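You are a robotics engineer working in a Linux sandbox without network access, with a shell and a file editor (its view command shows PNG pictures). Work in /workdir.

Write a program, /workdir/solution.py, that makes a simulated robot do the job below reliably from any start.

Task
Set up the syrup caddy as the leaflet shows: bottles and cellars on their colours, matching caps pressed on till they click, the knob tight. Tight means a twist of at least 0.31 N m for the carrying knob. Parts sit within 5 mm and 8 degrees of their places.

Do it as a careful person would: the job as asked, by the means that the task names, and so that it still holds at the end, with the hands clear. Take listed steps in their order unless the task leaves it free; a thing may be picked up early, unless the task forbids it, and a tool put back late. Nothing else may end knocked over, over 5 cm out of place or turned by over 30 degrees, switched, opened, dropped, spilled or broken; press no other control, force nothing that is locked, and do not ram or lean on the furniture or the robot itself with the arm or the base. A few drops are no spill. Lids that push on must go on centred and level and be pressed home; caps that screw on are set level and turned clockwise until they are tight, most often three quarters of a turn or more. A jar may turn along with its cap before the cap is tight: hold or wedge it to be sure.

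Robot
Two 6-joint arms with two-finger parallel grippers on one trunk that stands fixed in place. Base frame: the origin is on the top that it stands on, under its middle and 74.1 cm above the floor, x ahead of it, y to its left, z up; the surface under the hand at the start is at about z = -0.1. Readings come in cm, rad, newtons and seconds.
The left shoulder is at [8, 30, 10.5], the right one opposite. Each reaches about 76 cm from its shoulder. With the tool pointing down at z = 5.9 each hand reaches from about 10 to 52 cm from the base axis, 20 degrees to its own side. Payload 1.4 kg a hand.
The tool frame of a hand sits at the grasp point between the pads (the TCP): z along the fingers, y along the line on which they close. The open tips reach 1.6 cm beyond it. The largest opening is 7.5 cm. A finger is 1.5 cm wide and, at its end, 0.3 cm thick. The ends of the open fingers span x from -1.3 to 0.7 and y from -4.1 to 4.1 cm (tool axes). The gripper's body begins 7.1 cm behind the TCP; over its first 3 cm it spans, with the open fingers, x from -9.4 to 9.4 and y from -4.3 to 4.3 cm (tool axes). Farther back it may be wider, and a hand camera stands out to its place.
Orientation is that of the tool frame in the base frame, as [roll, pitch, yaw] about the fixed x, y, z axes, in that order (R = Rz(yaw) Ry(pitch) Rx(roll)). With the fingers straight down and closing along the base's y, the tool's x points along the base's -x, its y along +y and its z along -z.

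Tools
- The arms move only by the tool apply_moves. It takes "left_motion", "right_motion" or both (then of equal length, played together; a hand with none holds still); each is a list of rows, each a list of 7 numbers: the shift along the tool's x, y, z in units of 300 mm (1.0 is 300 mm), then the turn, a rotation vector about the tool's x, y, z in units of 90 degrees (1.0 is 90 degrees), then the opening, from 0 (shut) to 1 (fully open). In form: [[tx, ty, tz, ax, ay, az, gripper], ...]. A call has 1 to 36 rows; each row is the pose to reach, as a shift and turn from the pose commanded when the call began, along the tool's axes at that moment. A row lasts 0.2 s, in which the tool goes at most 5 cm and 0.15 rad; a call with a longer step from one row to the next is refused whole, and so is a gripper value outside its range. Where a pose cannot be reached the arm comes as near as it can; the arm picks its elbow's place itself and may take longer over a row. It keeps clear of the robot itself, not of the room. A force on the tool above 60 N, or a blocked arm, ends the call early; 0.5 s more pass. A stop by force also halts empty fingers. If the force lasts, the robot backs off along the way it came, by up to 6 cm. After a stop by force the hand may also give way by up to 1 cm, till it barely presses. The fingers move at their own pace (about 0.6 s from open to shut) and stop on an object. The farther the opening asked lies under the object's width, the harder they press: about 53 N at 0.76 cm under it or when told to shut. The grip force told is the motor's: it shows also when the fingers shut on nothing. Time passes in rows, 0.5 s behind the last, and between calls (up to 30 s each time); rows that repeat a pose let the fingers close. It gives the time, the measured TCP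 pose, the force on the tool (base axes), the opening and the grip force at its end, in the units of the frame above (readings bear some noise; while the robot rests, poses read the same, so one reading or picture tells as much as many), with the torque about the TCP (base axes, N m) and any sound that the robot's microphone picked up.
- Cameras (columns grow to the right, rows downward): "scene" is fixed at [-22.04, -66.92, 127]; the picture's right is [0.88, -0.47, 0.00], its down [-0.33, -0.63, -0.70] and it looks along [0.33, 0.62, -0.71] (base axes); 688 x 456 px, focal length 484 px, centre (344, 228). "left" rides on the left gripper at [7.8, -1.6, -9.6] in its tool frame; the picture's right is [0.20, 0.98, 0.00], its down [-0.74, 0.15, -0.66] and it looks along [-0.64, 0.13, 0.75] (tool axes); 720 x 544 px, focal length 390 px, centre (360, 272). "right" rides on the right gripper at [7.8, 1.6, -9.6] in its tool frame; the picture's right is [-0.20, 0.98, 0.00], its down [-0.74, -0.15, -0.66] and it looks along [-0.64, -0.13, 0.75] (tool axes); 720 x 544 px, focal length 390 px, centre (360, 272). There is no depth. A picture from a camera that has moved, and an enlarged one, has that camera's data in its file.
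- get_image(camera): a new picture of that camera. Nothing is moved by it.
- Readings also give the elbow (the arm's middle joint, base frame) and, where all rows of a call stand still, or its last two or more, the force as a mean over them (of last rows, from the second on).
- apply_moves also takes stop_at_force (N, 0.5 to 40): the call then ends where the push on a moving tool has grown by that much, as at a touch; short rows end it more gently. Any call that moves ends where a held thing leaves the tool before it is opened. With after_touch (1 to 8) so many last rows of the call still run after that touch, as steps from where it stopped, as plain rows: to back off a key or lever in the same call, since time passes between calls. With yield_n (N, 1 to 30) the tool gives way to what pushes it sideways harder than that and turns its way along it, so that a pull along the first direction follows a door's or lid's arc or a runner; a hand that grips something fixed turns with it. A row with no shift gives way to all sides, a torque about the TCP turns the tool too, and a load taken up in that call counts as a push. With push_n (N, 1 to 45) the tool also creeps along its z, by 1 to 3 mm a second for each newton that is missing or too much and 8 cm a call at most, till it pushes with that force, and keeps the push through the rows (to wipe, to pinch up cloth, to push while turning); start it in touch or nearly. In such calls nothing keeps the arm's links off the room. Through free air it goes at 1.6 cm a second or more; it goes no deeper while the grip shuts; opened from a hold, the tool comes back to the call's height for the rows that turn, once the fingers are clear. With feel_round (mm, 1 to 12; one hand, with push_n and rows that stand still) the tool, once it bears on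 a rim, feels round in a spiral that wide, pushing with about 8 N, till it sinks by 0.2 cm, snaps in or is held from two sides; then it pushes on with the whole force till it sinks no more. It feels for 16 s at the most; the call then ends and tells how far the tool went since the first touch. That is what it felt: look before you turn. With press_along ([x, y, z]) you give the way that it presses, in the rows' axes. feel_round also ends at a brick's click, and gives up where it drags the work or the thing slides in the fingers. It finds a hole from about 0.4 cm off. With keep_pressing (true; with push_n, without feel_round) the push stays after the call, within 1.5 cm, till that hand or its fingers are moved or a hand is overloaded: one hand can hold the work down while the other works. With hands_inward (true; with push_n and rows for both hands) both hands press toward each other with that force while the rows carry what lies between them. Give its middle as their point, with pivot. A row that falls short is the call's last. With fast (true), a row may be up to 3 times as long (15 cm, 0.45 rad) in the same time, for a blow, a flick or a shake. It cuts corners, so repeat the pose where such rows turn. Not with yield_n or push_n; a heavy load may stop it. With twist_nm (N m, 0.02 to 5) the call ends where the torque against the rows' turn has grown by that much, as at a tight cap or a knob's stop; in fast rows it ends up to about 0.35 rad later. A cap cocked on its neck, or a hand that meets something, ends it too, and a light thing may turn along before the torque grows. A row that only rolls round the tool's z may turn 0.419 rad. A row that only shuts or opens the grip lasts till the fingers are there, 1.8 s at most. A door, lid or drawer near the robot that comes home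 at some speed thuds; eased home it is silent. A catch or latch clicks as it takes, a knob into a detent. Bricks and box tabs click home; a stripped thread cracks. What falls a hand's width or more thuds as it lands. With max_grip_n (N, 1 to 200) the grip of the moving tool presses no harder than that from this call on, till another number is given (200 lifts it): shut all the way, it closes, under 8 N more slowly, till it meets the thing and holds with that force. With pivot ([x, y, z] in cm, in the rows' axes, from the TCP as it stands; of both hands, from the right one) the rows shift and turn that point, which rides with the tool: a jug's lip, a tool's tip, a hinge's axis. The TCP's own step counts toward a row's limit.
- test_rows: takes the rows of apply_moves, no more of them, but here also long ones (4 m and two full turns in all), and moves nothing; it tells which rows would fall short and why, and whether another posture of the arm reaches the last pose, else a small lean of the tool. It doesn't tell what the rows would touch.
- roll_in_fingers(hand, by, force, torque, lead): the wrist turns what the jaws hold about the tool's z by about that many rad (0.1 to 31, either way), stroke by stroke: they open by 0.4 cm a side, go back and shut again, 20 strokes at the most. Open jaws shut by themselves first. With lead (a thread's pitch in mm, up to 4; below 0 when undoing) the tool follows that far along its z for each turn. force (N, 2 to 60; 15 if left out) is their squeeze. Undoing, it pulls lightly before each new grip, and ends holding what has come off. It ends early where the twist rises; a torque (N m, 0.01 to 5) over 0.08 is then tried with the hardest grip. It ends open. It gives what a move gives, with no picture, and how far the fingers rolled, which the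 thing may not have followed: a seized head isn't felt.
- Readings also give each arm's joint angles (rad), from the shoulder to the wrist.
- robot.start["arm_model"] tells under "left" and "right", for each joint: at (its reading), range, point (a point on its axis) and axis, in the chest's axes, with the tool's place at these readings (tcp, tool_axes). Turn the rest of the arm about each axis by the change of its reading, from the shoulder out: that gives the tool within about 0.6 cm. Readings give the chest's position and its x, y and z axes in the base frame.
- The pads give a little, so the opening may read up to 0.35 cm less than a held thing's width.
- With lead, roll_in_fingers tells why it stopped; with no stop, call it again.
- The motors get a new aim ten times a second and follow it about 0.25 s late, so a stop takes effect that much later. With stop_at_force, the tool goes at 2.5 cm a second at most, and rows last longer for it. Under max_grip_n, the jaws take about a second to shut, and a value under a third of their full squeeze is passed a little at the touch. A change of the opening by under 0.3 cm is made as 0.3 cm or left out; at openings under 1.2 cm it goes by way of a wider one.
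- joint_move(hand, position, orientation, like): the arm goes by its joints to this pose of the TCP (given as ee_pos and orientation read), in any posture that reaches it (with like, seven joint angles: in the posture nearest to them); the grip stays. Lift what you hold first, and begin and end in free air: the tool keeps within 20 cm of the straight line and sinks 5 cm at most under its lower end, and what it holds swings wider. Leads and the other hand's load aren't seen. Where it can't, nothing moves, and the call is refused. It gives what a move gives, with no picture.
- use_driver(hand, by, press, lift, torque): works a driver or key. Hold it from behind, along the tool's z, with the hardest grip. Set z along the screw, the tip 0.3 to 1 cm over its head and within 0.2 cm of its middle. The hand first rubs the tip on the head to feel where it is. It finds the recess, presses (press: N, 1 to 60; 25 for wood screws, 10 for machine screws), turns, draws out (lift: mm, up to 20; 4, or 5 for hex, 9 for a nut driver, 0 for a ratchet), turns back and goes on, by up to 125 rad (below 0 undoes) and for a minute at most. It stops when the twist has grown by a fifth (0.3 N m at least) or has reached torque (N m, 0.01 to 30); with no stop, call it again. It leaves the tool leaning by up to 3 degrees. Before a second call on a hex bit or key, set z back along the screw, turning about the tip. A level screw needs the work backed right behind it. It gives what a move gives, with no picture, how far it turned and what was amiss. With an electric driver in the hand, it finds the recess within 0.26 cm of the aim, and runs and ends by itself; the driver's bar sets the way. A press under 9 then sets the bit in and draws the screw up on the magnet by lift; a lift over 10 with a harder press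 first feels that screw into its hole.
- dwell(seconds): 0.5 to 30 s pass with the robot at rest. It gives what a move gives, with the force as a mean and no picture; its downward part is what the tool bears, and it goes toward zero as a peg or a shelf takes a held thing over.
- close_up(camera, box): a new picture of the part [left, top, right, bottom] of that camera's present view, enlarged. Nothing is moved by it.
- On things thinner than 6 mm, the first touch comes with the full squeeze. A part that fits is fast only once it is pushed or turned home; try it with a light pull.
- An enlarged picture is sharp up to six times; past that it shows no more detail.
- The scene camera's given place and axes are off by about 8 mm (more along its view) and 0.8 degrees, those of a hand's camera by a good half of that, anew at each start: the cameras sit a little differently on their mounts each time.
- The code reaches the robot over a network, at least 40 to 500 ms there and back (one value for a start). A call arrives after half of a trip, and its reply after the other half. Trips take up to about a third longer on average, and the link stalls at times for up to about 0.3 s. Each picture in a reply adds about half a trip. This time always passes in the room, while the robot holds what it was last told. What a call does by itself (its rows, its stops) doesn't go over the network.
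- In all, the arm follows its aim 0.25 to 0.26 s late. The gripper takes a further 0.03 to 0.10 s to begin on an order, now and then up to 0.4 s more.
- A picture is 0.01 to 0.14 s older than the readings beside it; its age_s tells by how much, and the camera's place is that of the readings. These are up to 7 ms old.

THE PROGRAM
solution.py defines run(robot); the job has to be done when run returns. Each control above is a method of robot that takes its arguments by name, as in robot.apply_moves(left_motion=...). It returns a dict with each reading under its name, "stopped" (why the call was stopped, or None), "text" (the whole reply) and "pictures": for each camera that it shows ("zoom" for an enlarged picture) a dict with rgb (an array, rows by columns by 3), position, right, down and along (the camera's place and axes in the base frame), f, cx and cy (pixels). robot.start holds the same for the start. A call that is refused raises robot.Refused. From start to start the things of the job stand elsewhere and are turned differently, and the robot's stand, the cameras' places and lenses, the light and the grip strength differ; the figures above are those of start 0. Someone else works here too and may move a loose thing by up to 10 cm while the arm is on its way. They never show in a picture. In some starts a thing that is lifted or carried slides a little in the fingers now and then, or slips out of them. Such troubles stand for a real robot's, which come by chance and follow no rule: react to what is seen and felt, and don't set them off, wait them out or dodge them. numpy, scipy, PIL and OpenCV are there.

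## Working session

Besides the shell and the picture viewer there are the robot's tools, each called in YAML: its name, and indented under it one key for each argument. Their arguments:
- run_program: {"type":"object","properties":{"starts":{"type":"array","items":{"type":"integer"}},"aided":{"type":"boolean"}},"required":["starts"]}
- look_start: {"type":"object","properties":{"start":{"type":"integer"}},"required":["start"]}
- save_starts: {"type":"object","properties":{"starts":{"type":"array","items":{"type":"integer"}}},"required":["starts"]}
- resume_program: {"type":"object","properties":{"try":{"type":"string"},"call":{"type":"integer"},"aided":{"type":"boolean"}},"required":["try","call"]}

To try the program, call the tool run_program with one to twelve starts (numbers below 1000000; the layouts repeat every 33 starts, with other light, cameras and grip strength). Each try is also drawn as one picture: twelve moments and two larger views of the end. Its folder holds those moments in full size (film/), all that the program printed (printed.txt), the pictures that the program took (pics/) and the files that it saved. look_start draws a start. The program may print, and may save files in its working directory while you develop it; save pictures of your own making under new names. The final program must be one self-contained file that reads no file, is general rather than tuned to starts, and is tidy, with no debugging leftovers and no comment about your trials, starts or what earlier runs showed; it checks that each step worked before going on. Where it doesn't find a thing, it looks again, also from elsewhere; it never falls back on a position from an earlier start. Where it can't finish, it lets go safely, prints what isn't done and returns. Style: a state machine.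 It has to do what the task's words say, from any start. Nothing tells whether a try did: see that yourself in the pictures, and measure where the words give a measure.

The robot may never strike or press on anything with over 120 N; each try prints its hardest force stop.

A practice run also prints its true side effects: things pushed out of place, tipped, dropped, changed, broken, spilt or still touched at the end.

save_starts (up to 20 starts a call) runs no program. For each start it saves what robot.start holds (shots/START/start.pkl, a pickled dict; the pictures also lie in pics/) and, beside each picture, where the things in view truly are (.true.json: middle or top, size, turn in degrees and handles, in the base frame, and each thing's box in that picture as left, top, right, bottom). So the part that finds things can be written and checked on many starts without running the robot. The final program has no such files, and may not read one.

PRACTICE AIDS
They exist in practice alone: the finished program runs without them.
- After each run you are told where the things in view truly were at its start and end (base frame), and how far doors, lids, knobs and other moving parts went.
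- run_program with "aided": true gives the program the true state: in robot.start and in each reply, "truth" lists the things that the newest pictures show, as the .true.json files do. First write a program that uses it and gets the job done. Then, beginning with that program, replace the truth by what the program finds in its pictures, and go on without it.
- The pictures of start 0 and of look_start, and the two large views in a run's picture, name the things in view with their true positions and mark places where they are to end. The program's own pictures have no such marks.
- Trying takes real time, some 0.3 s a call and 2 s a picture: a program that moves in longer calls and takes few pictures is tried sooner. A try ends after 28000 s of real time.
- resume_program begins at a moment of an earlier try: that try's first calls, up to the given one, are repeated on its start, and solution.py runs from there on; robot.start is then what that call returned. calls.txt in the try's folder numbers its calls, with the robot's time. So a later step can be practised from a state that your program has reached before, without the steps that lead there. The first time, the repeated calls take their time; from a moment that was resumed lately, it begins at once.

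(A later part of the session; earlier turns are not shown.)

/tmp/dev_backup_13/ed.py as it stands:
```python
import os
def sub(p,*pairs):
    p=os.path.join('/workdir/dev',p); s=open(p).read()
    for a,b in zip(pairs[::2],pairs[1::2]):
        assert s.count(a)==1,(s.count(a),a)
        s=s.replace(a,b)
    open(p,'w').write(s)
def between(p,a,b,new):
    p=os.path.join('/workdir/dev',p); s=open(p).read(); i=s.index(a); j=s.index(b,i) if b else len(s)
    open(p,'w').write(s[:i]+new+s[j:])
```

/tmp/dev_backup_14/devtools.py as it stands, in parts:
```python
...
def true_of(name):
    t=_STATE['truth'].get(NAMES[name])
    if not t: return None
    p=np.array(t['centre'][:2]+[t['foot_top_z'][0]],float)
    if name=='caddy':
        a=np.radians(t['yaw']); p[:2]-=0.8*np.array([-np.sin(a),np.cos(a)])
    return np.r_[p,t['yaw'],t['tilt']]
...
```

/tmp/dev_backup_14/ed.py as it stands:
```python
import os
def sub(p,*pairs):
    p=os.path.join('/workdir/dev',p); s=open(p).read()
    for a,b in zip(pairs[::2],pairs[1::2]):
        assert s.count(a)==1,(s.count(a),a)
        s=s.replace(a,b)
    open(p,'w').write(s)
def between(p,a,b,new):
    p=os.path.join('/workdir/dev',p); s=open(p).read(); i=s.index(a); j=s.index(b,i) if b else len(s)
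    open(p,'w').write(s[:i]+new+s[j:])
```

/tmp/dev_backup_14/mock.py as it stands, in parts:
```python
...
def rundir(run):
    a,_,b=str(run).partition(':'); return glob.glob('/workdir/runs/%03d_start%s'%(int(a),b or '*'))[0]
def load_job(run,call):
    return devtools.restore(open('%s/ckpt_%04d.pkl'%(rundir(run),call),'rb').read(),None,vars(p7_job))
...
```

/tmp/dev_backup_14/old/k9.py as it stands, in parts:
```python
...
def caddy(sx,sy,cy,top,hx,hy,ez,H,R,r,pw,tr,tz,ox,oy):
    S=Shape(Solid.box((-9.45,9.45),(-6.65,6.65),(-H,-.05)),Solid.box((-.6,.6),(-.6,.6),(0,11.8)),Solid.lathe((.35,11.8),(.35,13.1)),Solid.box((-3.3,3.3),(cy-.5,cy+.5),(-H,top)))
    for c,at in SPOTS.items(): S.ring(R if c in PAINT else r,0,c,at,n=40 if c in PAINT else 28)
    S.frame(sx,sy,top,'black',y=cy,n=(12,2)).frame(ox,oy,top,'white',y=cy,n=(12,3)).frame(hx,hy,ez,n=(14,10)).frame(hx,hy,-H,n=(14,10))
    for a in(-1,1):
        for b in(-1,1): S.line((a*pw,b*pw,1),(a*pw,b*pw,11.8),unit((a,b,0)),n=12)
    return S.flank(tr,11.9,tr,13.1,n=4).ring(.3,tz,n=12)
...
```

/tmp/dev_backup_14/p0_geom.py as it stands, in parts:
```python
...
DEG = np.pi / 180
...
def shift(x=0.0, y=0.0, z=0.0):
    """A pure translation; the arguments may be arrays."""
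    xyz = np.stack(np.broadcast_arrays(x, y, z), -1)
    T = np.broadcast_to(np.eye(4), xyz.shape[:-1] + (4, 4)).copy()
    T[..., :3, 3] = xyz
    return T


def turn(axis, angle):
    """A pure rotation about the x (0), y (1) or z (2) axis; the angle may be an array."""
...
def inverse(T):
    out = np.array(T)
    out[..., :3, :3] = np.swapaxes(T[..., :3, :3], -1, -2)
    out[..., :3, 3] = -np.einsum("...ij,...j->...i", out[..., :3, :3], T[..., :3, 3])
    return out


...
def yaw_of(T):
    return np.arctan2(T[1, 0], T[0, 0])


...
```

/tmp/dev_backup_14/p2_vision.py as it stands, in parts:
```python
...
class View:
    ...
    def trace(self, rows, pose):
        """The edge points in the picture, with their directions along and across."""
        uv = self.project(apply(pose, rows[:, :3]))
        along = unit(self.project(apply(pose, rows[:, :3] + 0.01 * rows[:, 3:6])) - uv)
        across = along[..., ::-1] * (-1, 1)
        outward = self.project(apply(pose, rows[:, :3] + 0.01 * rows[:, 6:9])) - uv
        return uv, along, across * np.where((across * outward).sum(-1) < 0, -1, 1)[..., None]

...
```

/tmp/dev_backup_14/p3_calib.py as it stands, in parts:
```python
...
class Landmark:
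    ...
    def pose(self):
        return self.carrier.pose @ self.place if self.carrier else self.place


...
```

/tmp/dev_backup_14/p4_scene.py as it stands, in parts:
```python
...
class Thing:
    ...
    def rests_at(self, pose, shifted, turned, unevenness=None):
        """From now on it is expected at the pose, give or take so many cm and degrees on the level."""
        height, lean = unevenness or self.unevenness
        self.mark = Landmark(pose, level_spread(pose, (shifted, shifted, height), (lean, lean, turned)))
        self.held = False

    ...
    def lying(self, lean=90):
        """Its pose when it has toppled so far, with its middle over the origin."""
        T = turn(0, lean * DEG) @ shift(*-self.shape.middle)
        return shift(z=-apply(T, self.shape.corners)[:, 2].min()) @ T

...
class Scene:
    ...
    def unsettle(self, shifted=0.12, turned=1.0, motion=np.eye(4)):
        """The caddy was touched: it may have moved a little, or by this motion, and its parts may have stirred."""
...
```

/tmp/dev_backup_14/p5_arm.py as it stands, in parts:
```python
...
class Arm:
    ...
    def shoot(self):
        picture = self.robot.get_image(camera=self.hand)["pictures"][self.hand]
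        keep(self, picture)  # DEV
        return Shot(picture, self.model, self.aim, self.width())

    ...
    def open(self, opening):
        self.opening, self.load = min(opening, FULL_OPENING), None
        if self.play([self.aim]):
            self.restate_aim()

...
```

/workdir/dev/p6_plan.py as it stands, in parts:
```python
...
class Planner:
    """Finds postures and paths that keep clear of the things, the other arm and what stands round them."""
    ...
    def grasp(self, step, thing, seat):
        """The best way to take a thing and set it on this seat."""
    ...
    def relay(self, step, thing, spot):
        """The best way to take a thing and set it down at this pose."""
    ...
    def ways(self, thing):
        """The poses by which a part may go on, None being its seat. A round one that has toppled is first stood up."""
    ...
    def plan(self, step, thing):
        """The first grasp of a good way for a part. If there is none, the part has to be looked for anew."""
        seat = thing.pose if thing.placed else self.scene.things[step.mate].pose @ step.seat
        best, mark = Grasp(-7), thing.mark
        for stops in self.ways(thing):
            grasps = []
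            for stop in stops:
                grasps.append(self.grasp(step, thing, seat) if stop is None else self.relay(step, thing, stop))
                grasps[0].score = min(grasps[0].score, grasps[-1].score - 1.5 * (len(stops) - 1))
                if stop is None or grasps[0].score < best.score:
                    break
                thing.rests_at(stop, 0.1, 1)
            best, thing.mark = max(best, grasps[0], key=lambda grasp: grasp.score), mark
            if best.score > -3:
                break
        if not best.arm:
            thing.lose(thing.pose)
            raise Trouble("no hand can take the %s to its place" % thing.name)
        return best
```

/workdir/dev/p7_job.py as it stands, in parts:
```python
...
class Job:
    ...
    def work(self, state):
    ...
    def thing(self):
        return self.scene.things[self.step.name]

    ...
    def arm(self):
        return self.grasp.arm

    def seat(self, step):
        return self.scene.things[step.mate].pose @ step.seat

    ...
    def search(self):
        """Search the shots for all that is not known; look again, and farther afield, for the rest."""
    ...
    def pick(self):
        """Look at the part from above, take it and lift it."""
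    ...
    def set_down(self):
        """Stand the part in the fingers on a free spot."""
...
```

```bash
cd /workdir/dev; diff /tmp/dev_backup_14/p6_plan.py p6_plan.py; grep -n "def ways" -A18 p6_plan.py; cat env.sh; ls /tmp/o | head -50
```

```text
352,353c352,354
<         if thing.toppled():     # a flat part is taken with the very tips; a round one rocks upright by itself
<             tilts = np.outer((-1, 1), np.arange(-27, 29, 5) * DEG + (lean_of(thing.pose) + lean_of(seat)) / 2).ravel()
---
>         lean = (lean_of(thing.pose) + lean_of(seat)) / 2
>         if lean > 22.5 * DEG:   # a flat part that lies is held with the very tips; a round one rocks upright by itself
>             tilts = np.outer((-1, 1), np.arange(-27, 29, 5) * DEG + lean).ravel()
442c443
<         if thing.placed or flat and not toppled:
---
>         if thing.placed:
444a446,447
>         if flat and not toppled:
>             turns = turn(2, np.arange(0, 360, 22.5) * DEG) @ thing.lying()
438:    def ways(self, thing):
439-        """The poses by which a part may go on, None being its seat. A round one that has toppled is first stood up."""
440-        flat, toppled = bool(thing.shape.symmetry), thing.toppled()
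441-        if flat or not toppled:
442-            yield [None]
443-        if thing.placed:
444-            return
445-        spots, turns = self.free_spots(thing), turn(2, np.arange(0, 180 if flat else 1, 22.5) * DEG)
446-        if flat and not toppled:
447-            turns = turn(2, np.arange(0, 360, 22.5) * DEG) @ thing.lying()
448-        for spot, turned in itertools.product(spots, turns):
449-            yield [spot @ turned] if toppled else [spot, None]
450-        for spot, yaw, turned in itertools.product(spots if toppled else [], (270, 225, 315, 180, 0), turns[::2]):
451-            yield [spot @ turn(2, yaw * DEG) @ thing.lying(), spot @ turned]
452-
453-    def plan(self, step, thing):
454-        """The first grasp of a good way for a part. If there is none, the part has to be looked for anew."""
455-        seat = thing.pose if thing.placed else self.scene.things[step.mate].pose @ step.seat
456-        best, mark = Grasp(-7), thing.mark
cd /tmp/o; export OMP_NUM_THREADS=1 OPENBLAS_NUM_THREADS=1 PYTHONPATH=/workdir/dev:$PYTHONPATH
a.py
a.txt
a1.py
a10.py
a11.py
a12.py
a13.py
a14.py
a14.txt
a2.py
a3.pkl
a3.py
a4.py
a5.py
a6.py
a7.py
a8.py
a9.py
ask.py
b.py
b.txt
b150.py
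b183.py
b2.py
b3.py
bt.py
c.py
c1.txt
c2.txt
camsh.pkl
camsh.py
camsh2.py
camsh3.py
camsh4.py
cmp.py
cmp_0.npy
cmp_10.npy
cp.py
d.py
e.py
e1.py
e2.py
e3.py
f.py
g.py
h.py
hard_0_102.pkl
hard_0_119.pkl
hard_0_12.pkl
hard_0_125.pkl
```

```bash
cd /workdir/dev; . ./env.sh; ls -la /tmp/o/p[0-9]* /tmp/o/mock* /tmp/o/a14* 2>&1 | head; python -c "
from mock import *
import p6_plan,mock; print(p6_plan.__file__,mock.__file__)
job,label=load_job('63:58',633)
print(job.thing.lying())
for k,w in enumerate(job.planner.ways(job.thing)):
    if k<3: print(w)
"; head -5 /tmp/o/a14.txt; cat /tmp/o/a14.py | head -20
```

```text
ls: cannot access '/tmp/o/p[0-9]*': No such file or directory
ls: cannot access '/tmp/o/mock*': No such file or directory
-rw-r--r-- 1 agent agent  974 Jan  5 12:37 /tmp/o/a14.py
-rw-r--r-- 1 agent agent 2524 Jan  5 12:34 /tmp/o/a14.txt
/workdir/dev/p6_plan.py /workdir/dev/mock.py
[[ 1.    0.    0.    0.  ]
 [ 0.    0.   -1.    3.75]
 [ 0.    1.    0.    0.2 ]
 [ 0.    0.    0.    1.  ]]
[None]
[array([[  1.  ,  -0.01,   0.  ,  29.41],
       [  0.01,   1.  ,   0.  , -23.97],
       [  0.  ,   0.  ,   1.  ,   0.4 ],
       [  0.  ,   0.  ,   0.  ,   1.  ]]), None]
[array([[  1.  ,  -0.01,   0.  ,  29.41],
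       [  0.01,   1.  ,   0.  , -23.97],
       [  0.  ,   0.  ,   1.  ,   0.4 ],
       [  0.  ,   0.  ,   0.  ,   1.  ]]), None]
059:233 sign 
     right rank 0 score -1.15 tilt 24 take -0.19 set -0.71 slide 0.0 fold 0.42 gap 0.89 
     right rank 0 score -1.15 tilt 24 take -0.19 set -0.72 slide 0.0 fold 0.42 gap 0.86
059:237 yellow bottle 
     left rank 0 score -0.47 tilt 12 take -0.01 set -0.42 slide 0.0 fold 0.39 gap 1.19 
from mock import *
import re,os
for d in sorted(glob.glob('/workdir/runs/060_*')+glob.glob('/workdir/runs/059_*')+glob.glob('/workdir/runs/063_*'))[::2]:
    if not os.path.exists(d+'/trace.txt'): continue
    call=int(re.search(r'\[(\d+)\|[^\n]*===== pick sign',open(d+'/trace.txt').read()).group(1)); b=os.path.basename(d)
    for a in range(-180,180,20):
        job,label=load_job('%s:%s'%(b[:3],b[9:]),call); P=job.scene.caddy.pose
        c=shift(*P[:3,3]); job.scene.unsettle(motion=c@turn(2,a*DEG-yaw_of(P)-np.pi/2)@inverse(c))
        g=job.planner.grasp(job.step,job.thing,job.seat(job.step))
        if g.score<-3:
            t=time.time()
            try:
                h=job.planner.plan(job.step,job.thing); r=(round(h.score,1),h.note,None if h.relay is None else (h.relay[:3,3].round(1),h.relay[:3,2].round(1)))
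            except Trouble: r='none'
            print(b,int(b[9:])%33,P[:2,3].round(),a,round(g.score,1),r,'%.1fs'%(time.time()-t),flush=True)
```

```bash
cd /workdir/dev; python - <<'E'
from ed import *
sub('p6_plan.py','''            yield [spot @ turned] if toppled else [spot, None]
''','''            yield [spot @ turned] if toppled else [spot @ turned, None]
''','''        """The poses by which a part may go on, None being its seat. A round one that has toppled is first stood up."""
''','''        """The poses by which a part may go on, None being its seat.

        A round one that has toppled is first stood up; a flat one is laid down to change hands."""
''')
E
. ./env.sh; timeout 560 python a14.py
```

```text
059_start240 9 [29.  5.] 40 -3.2 (np.float64(-3.2), 'left rank 1 score -3.23 tilt 40 take -0.28 set -1.91 slide 0.0', None) 5.2s
059_start240 9 [29.  5.] 60 -3.2 (np.float64(-3.2), 'left rank 1 score -3.18 tilt 40 take -0.28 set -1.86 slide 0.0', None) 4.0s
059_start244 13 [32. -2.] 40 -35.9 none 2.6s
059_start248 17 [29.  4.] 60 -15.7 none 1.4s
060_start264 0 [24.  1.] 60 -17.8 none 1.6s
060_start276 12 [30.  5.] 40 -3.4 (np.float64(-3.4), 'left rank 1 score -3.40 tilt 40 take -0.32 set -2.05 slide 0.0', None) 2.7s
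060_start276 12 [30.  5.] 60 -3.4 (np.float64(-3.4), 'left rank 1 score -3.36 tilt 40 take -0.32 set -2.00 slide 0.0', None) 2.5s
060_start280 16 [26.  7.] 60 -3.4 (np.float64(-3.4), 'left rank 1 score -3.37 tilt 40 take -0.37 set -1.96 slide 0.0', None) 6.7s
060_start280 16 [26.  7.] 80 -3.5 (np.float64(-3.5), 'left rank 1 score -3.48 tilt 40 take -0.37 set -2.07 slide 0.0', None) 6.5s
060_start283 19 [37. -1.] 40 -14.9 none 3.5s
063_start58 25 [39.  2.] 20 -13.2 none 4.4s
063_start58 25 [39.  2.] 40 -13.1 none 4.2s
063_start58 25 [39.  2.] 60 -13.1 none 4.7s
```

```bash
cd /workdir/dev; . ./env.sh; cat > a15.py <<'E'
from mock import *
import re,os
for run,a in (('63:58',40),('60:283',40),('59:244',40),('60:264',60),('59:248',60)):
    d=rundir(run)
    call=int(re.search(r'\[(\d+)\|[^\n]*===== pick sign',open(d+'/trace.txt').read()).group(1))
    job,label=load_job(run,call); P=job.scene.caddy.pose
    c=shift(*P[:3,3]); job.scene.unsettle(motion=c@turn(2,a*DEG-yaw_of(P)-np.pi/2)@inverse(c))
    pl,th=job.planner,job.thing; mark=th.mark; R=[]
    for w in list(pl.ways(th))[1:]:
        g=pl.relay(job.step,th,w[0]); th.rests_at(w[0],.1,1); h=pl.grasp(job.step,th,job.seat(job.step)); th.mark=mark
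        R.append((g.score,h.score))
    R=np.array(R); print(run,th.pose[:2,3].round(),round(yaw_of(th.pose)/DEG),len(R),R.max(0).round(1),R.min(1).max().round(1))
E
python a15.py; grep -h "sign" /workdir/runs/063_start58/trace.txt | grep -i "TROUBLE\|  at " | head -20
```

```text
63:58 [ 25. -26.] 89 80 [-13.8 -33.6] -33.8
60:283 [ 24. -30.] 84 96 [-55.2 -34.7] -55.2
59:244 [ 19. -31.] 79 96 [-66.7 -32.6] -66.7
60:264 [ 26. -30.] 94 80 [-35.2  -2.4] -38.7
59:248 [ 21. -27.] 91 96 [-51.7  -2.6] -52.3
[59|160|36]   at sign [ 25.07 -25.54   0.38  88.94] [ 25.  -25.6  -0.5 -91.    0. ]
[643|1250|107] TROUBLE line_up the sign cannot reach its seat as it is held [ 45.6   3.2   2.8 -85.    0. ]
[656|1274|109] TROUBLE line_up the sign cannot reach its seat as it is held [ 25.8 -25.9   7.5 -96.   13. ]
[688|1381|151]   at sign [  18.06  -25.74    0.61 -171.43] [ 17.5 -21.9  -0.9   8.   90. ]
[696|1399|152] TROUBLE pick the fingers did not get the sign [ 17.  -22.1  -0.9  11.   90. ]
[712|1459|180]   at sign [  18.01  -26.08    0.2  -169.23] [ 17.  -22.1  -0.9  11.   90. ]
[749|1557|199] TROUBLE line_up the sign cannot reach its seat as it is held [ 45.5   3.4   2.9 -85.    1. ]
[759|1585|215]   at sign None [ 23.9 -35.1  13.2 159.   14. ]
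[783|1670|242]   at sign [ 29.08 -24.42   0.58   1.01] [  29.3  -28.1   -0.5 -179.    90. ]
[804|1716|247] TROUBLE line_up the sign cannot reach its seat as it is held [ 45.4   3.4   3.3 -85.    1. ]
[805|1718|247]   at sign None [ 45.4   3.4   3.3 -85.    1. ]
[809|1727|248] TROUBLE pick no hand can take the sign to its place [  28.8  -23.9   -0.5 -149.     0. ]
[816|1743|252]   at sign [ 28.97 -23.9    0.41  30.92] [  28.8  -23.9   -0.5 -149.     0. ]
[816|1743|252] TROUBLE pick no hand can take the sign to its place [  28.8  -23.9   -0.5 -149.     0. ]
```

```bash
cd /workdir/dev; cp /tmp/dev_backup_14/p6_plan.py p6_plan.py; python - <<'E'
from ed import *
sub('p6_plan.py','''            yield [spot @ turned] if toppled else [spot, None]
''','''            yield [spot @ turned] if toppled else [spot @ turned, None]
''','''        if thing.placed or flat and not toppled:
''','''        if thing.placed:
''','''            if best.score > -3:
                break
''','''            if best.score > (-4.5 if thing.shape.symmetry and best.relay is None else -3):   # a flat part stands badly
                break
''')
E
. ./env.sh; timeout 400 python a14.py; cd /workdir/dev; python build.py dev resume 63:58 633; awk 'length>120 && !/# DEV/' p*.py
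```

```text
059_start240 9 [29.  5.] 40 -3.2 (np.float64(-3.2), 'left rank 1 score -3.23 tilt 40 take -0.28 set -1.91 slide 0.0', None) 0.2s
059_start240 9 [29.  5.] 60 -3.2 (np.float64(-3.2), 'left rank 1 score -3.18 tilt 40 take -0.28 set -1.86 slide 0.0', None) 0.2s
059_start244 13 [32. -2.] 40 -35.9 (np.float64(-2.3), 'right rank 0 score -0.84 tilt -4 take -0.28 set -0.31 slide 0.0', (array([17., -4.,  0.]), array([0., 0., 1.]))) 3.2s
059_start248 17 [29.  4.] 60 -15.7 (np.float64(-2.6), 'right rank 0 score -0.68 tilt -4 take -0.24 set -0.19 slide 0.0', (array([ 29.6, -14. ,   0.4]), array([0., 0., 1.]))) 2.7s
060_start264 0 [24.  1.] 60 -17.8 (np.float64(-2.6), 'right rank 0 score -1.13 tilt 24 take -0.58 set -0.29 slide 0.0', (array([17., -8.,  0.]), array([0., 0., 1.]))) 1.2s
060_start276 12 [30.  5.] 40 -3.4 (np.float64(-3.4), 'left rank 1 score -3.40 tilt 40 take -0.32 set -2.05 slide 0.0', None) 0.2s
060_start276 12 [30.  5.] 60 -3.4 (np.float64(-3.4), 'left rank 1 score -3.36 tilt 40 take -0.32 set -2.00 slide 0.0', None) 0.2s
060_start280 16 [26.  7.] 60 -3.4 (np.float64(-3.4), 'left rank 1 score -3.37 tilt 40 take -0.37 set -1.96 slide 0.0', None) 0.2s
060_start280 16 [26.  7.] 80 -3.5 (np.float64(-3.5), 'left rank 1 score -3.48 tilt 40 take -0.37 set -2.07 slide 0.0', None) 0.2s
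060_start283 19 [37. -1.] 40 -14.9 (np.float64(-1.9), 'right rank 0 score -0.10 tilt 8 take -0.03 set -0.03 slide 0.0', (array([20.,  0.,  0.]), array([0., 0., 1.]))) 3.1s
063_start58 25 [39.  2.] 20 -13.2 (np.float64(-2.1), 'right rank 0 score -0.09 tilt 8 take -0.03 set -0.03 slide 0.0', (array([23.,  4.,  0.]), array([0., 0., 1.]))) 2.5s
063_start58 25 [39.  2.] 40 -13.1 (np.float64(-1.9), 'right rank 0 score -0.09 tilt 8 take -0.03 set -0.03 slide 0.0', (array([23.,  4.,  0.]), array([0., 0., 1.]))) 2.4s
063_start58 25 [39.  2.] 60 -13.1 (np.float64(-1.9), 'right rank 0 score -0.31 tilt 12 take -0.04 set -0.23 slide 0.0', (array([23.,  4.,  0.]), array([0., 0., 1.]))) 2.4s
try 063_start58 call 633
2603 lines
```

resume_program:
  try: "063_start58"
  call: 633
  aided: true

```text
start 58: the program ran to its end; ended at 1280 s after 25 calls; force stops 0; side effects: none; picture: runs/065_start58/film.png
truly, at the start (base frame, cm): syrup caddy base middle [39.9, 3.1, 6.3], turned -82.0 degrees; maple syrup bottle middle [45.4, 19.4, 4.3], turned -91.0 degrees; cherry syrup bottle middle [45.6, 33.3, 4.3], turned -91.0 degrees; blueberry syrup bottle middle [45.5, 26.3, 4.3], turned -91.0 degrees; apple syrup bottle middle [39.3, 29.9, 4.3], turned -91.0 degrees; small salt cellar middle [25.9, 36.2, 3.2], turned 174.0 degrees; small pepper cellar middle [26.5, 22.6, 3.2], turned -91.0 degrees; guide plate middle [42.4, -21.4, 2.0], turned -91.0 degrees; short spacer middle [26.1, -12.1, 0.8], turned -93.0 degrees; long spacer middle [29.4, -23.9, 2.5], turned -96.0 degrees; hotcake sign middle [25.0, -25.6, 3.2], turned -91.0 degrees; yellow pour cap middle [33.6, 33.5, 1.1], turned -91.0 degrees; red pour cap middle [33.4, 19.5, 1.1], turned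 -91.0 degrees; blue pour cap middle [33.5, 26.5, 1.1], turned -91.0 degrees; green pour cap middle [39.4, 17.2, 1.1], turned 91.0 degrees; carrying knob middle [29.3, -30.2, 1.4], turned -26.0 degrees
truly, at the end (base frame, cm): syrup caddy base middle [39.9, 2.6, 6.3], turned -85.0 degrees; maple syrup bottle middle [35.3, 8.3, 5.1], turned -116.0 degrees; cherry syrup bottle middle [36.6, -3.6, 5.1], turned -4.0 degrees; blueberry syrup bottle middle [41.5, 8.6, 5.1], turned -93.0 degrees; apple syrup bottle middle [42.4, -3.0, 5.1], turned -131.0 degrees; small salt cellar middle [35.2, 2.2, 4.0], turned 21.0 degrees; small pepper cellar middle [42.9, 2.8, 4.0], turned -59.0 degrees; guide plate middle [39.0, 2.6, 4.5], turned -85.0 degrees; long spacer middle [38.9, 2.5, 9.1], turned -62.0 degrees; hotcake sign middle [46.7, 3.2, 4.0], turned -84.0 degrees; yellow pour cap middle [35.3, 8.3, 10.3], turned -146.0 degrees; red pour cap middle [36.6, -3.6, 10.3], turned -78.0 degrees; blue pour cap middle [41.5, 8.6, 10.3], turned -40.0 degrees; green pour cap middle [42.4, -3.0, 10.3], turned 126.0 degrees; carrying knob middle [39.1, 2.5, 14.1], turned 41.0 degrees; teal t-shirt middle [27.4, -47.6, 1.3], its own corners (two of the hem, then the upper outer ends) [[25.2, -42.5, -0.6], [28.0, -48.0, -0.8], [21.2, -50.7, -0.8], [39.0, -43.4, -0.8]], the middle of its top edge [30.9, -52.2, -0.7], 22% lying open
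The caddy is set up.
```

```bash
cd /workdir/dev; grep -v "settle\|review\|follow" ../runs/065_start58/trace.txt | cut -c1-200 | head -30; cat > x_relay.py <<'E'

def experiment(job,label):
    job.pick(); job.set_down(); trace("X put back",true_of("sign"))
    job.arm.shoot(); trace("X put back",true_of("sign"))
    ways=job.planner.ways; n=[0]
    def skipping(thing):
        n[0]+=1
        return itertools.islice(ways(thing),1 if n[0]==1 else 0,None)
    Planner.ways=lambda self,thing,old=Planner.ways: itertools.islice(old(self,thing),(n.append(1),1 if len(n)==2 else 0)[1],None)
    job.work(job.next_step)
E
python build.py dev resume 63:58 633 x_relay.py
```

```text
[633|1227|1] ===== pick sign
[633|1227|2] grasp right rank 0 score -1.43 tilt 32 take -0.23 set -0.81 slide 0.0 False
[636|1237|2] shot 106 right
[636|1237|3] hover (69, 0.9565217391304348) [-0.01  0.01 -0.02 -0.   -0.    0.  ]
[638|1239|3] shot 107 right
[638|1239|3] hover (81, 0.8888888888888888) [ 0.01  0.03  0.   -0.   -0.    0.  ]
[640|1243|3] gripped 0.31 0.40 32.70 [-0.02  0.07  0.03]
[641|1245|3] ===== line_up sign
[643|1249|4] shot 108 right
[643|1249|4] in hand (38, 0.71, array([-0.04,  0.03, -0.05,  0.26,  0.4 ,  0.21])) (38, 0.71, array([-0.02,  0.03, -0.06,  0.24,  0.39,  0.22])) [ 46.5   3.    2.5 -85.    1. ]
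[646|1254|4] shot 109 right
[646|1254|5] in hand (39, 0.79, array([-0.01,  0.01,  0.  ,  0.05,  0.1 , -0.06])) (38, 0.82, array([ 0.  , -0.01,  0.  ,  0.04,  0.07,  0.17])) [ 46.6   3.4   2.  -84.    1. ]
[646|1254|5] ===== insert sign
[646|1254|5] corner -1 -4.03 0.67
[650|1262|5] peck [ 0.03 -0.34] [-0.02  0.07  0.43] [-0.01  0.06 -0.35] [3.6 1.2 1.1]
[651|1265|6] stood [ 0.   -0.07 -0.34] [-2.4 -1.6 -1.3]
[651|1265|6] to spot [0. 0.]
[652|1266|6] down 0.00 [-0.06  0.03  0.36] [-0.1  0.9  0.7]
[652|1266|6] ===== release sign
[654|1269|6] ===== check sign
[655|1269|6] shot 110 right
[655|1269|7] check (81, 0.7777777777777778, 0) [-0.06  0.12 -0.02] 1.85 [ 46.7   3.2   0.3 -84.    0. ] [ 39.1    2.53  -0.9  -85.     0.  ]
[657|1275|7] shot 111 right
[657|1275|8] check (47, 0.9361702127659575, 7) [ 0.08  0.06 -0.03] 0.80 [ 46.7   3.2   0.3 -84.    0. ] [ 39.1    2.53  -0.9  -85.     0.  ]
[657|1275|8] ===== next_step sign
[657|1275|8] ===== finish None
[658|1280|8] ===== report None
[658|1280|8] memory 238.92
try 063_start58 call 633
2613 lines
```

resume_program:
  try: "063_start58"
  call: 633
  aided: true

```text
start 58: the program ran to its end; ended at 1352 s after 66 calls; force stops 0; side effects: none; picture: runs/066_start58/film.png
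truly, at the start (base frame, cm): syrup caddy base middle [39.9, 3.1, 6.3], turned -82.0 degrees; maple syrup bottle middle [45.4, 19.4, 4.3], turned -91.0 degrees; cherry syrup bottle middle [45.6, 33.3, 4.3], turned -91.0 degrees; blueberry syrup bottle middle [45.5, 26.3, 4.3], turned -91.0 degrees; apple syrup bottle middle [39.3, 29.9, 4.3], turned -91.0 degrees; small salt cellar middle [25.9, 36.2, 3.2], turned 174.0 degrees; small pepper cellar middle [26.5, 22.6, 3.2], turned -91.0 degrees; guide plate middle [42.4, -21.4, 2.0], turned -91.0 degrees; short spacer middle [26.1, -12.1, 0.8], turned -93.0 degrees; long spacer middle [29.4, -23.9, 2.5], turned -96.0 degrees; hotcake sign middle [25.0, -25.6, 3.2], turned -91.0 degrees; yellow pour cap middle [33.6, 33.5, 1.1], turned -91.0 degrees; red pour cap middle [33.4, 19.5, 1.1], turned -91.0 degrees; blue pour cap middle [33.5, 26.5, 1.1], turned -91.0 degrees; green pour cap middle [39.4, 17.2, 1.1], turned 91.0 degrees; carrying knob middle [29.3, -30.2, 1.4], turned -26.0 degrees
truly, at the end (base frame, cm): syrup caddy base middle [39.9, 2.6, 6.3], turned -85.0 degrees; maple syrup bottle middle [35.3, 8.3, 5.1], turned -115.0 degrees; cherry syrup bottle middle [36.6, -3.6, 5.1], turned -4.0 degrees; blueberry syrup bottle middle [41.5, 8.6, 5.1], turned -93.0 degrees; apple syrup bottle middle [42.4, -3.0, 5.1], turned -131.0 degrees; small salt cellar middle [35.2, 2.2, 4.0], turned 21.0 degrees; small pepper cellar middle [42.9, 2.8, 4.0], turned -59.0 degrees; guide plate middle [39.0, 2.6, 4.5], turned -85.0 degrees; long spacer middle [38.9, 2.5, 9.1], turned -62.0 degrees; hotcake sign middle [46.5, 3.3, 4.0], turned 95.0 degrees; yellow pour cap middle [35.3, 8.3, 10.3], turned -146.0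 degrees; red pour cap middle [36.6, -3.6, 10.3], turned -78.0 degrees; blue pour cap middle [41.5, 8.6, 10.3], turned -40.0 degrees; green pour cap middle [42.4, -3.0, 10.3], turned 126.0 degrees; carrying knob middle [39.1, 2.5, 14.1], turned 41.0 degrees; teal t-shirt middle [27.4, -47.6, 1.3], its own corners (two of the hem, then the upper outer ends) [[25.2, -42.5, -0.6], [28.0, -48.0, -0.8], [21.2, -50.7, -0.8], [39.0, -43.4, -0.8]], the middle of its top edge [30.9, -52.2, -0.7], 22% lying open
The caddy is set up.
```

```bash
cd /workdir/dev; grep "grasp\|X put\|TROUBLE\|landing\|=====\|check\|peck" ../runs/066_start58/trace.txt | cut -c1-200 | head -40; python build.py final; awk 'length>120' ../solution.py; grep -n "DEV\|trace(\|true_of" ../solution.py; python -m pyflakes ../solution.py 2>&1 | head; cp ../solution.py /tmp/solution_final_067.py
```

```text
[633|1227|1] grasp right rank 0 score -1.43 tilt 32 take -0.23 set -0.81 slide 0.0 False
[641|1245|2] landing 0 2.77 2.77 [ 25.12 -25.55   0.4 ]
[647|1254|2] X put back [ 25.  -25.5  -0.5 -91.    1. ]
[648|1254|2] X put back [ 25.  -25.5  -0.5 -91.    0. ]
[648|1254|2] ===== next_step sign
[648|1254|2] ===== pick sign
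[648|1254|3] grasp right rank 0 score -0.14 tilt 8 take -0.03 set -0.08 slide 0.0 [ 29.41 -23.97]
[656|1269|3] ===== set_down sign
[656|1269|4] landing 0 2.92 2.92 [ 29.41 -23.97   0.4 ]
[662|1280|4] ===== next_step sign
[662|1280|4] ===== pick sign
[662|1280|4] grasp right rank 0 score -1.28 tilt 32 take -0.08 set -0.81 slide 0.0 False
[670|1295|5] ===== line_up sign
[675|1305|7] ===== insert sign
[679|1313|7] peck [ 0.03 -0.31] [0.03 0.14 0.66] [-0.12  0.12 -0.05] [0.9 0.5 4.5]
[683|1320|7] peck [-0.02 -0.27] [-0.04  0.05 -0.02] [-0.03  0.04 -0.02] [1.7 0.  2.7]
[687|1326|7] peck [ 0.04 -0.4 ] [-0.14  0.09  0.12] [-0.02  0.08 -0.04] [2.4 0.6 3.2]
[691|1332|7] peck [ 0.1  -0.22] [-0.02  0.01  0.42] [-0.05  0.16 -0.72] [1.8 0.2 2.3]
[693|1337|8] ===== release sign
[695|1339|8] ===== check sign
[696|1339|8] check (72, 0.5138888888888888, 0) [-0. -0. -0.] 0.00 [46.5  3.3  0.3 95.   4. ] [ 39.1    2.53  -0.9  -85.     0.  ]
[698|1346|10] check (35, 0.9714285714285714, 6) [-0.    0.15 -0.01] 2.84 [46.5  3.3  0.3 95.   4. ] [ 39.1    2.53  -0.9  -85.     0.  ]
[698|1346|10] ===== next_step sign
[698|1346|10] ===== finish None
[699|1352|10] ===== report None
2459 lines
553:    def trace(self, rows, pose):
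575:        _, along, across = self.trace(rows, pose)
590:        uv, along, across = self.trace(rows, pose)
python3.13: No module named pyflakes
```

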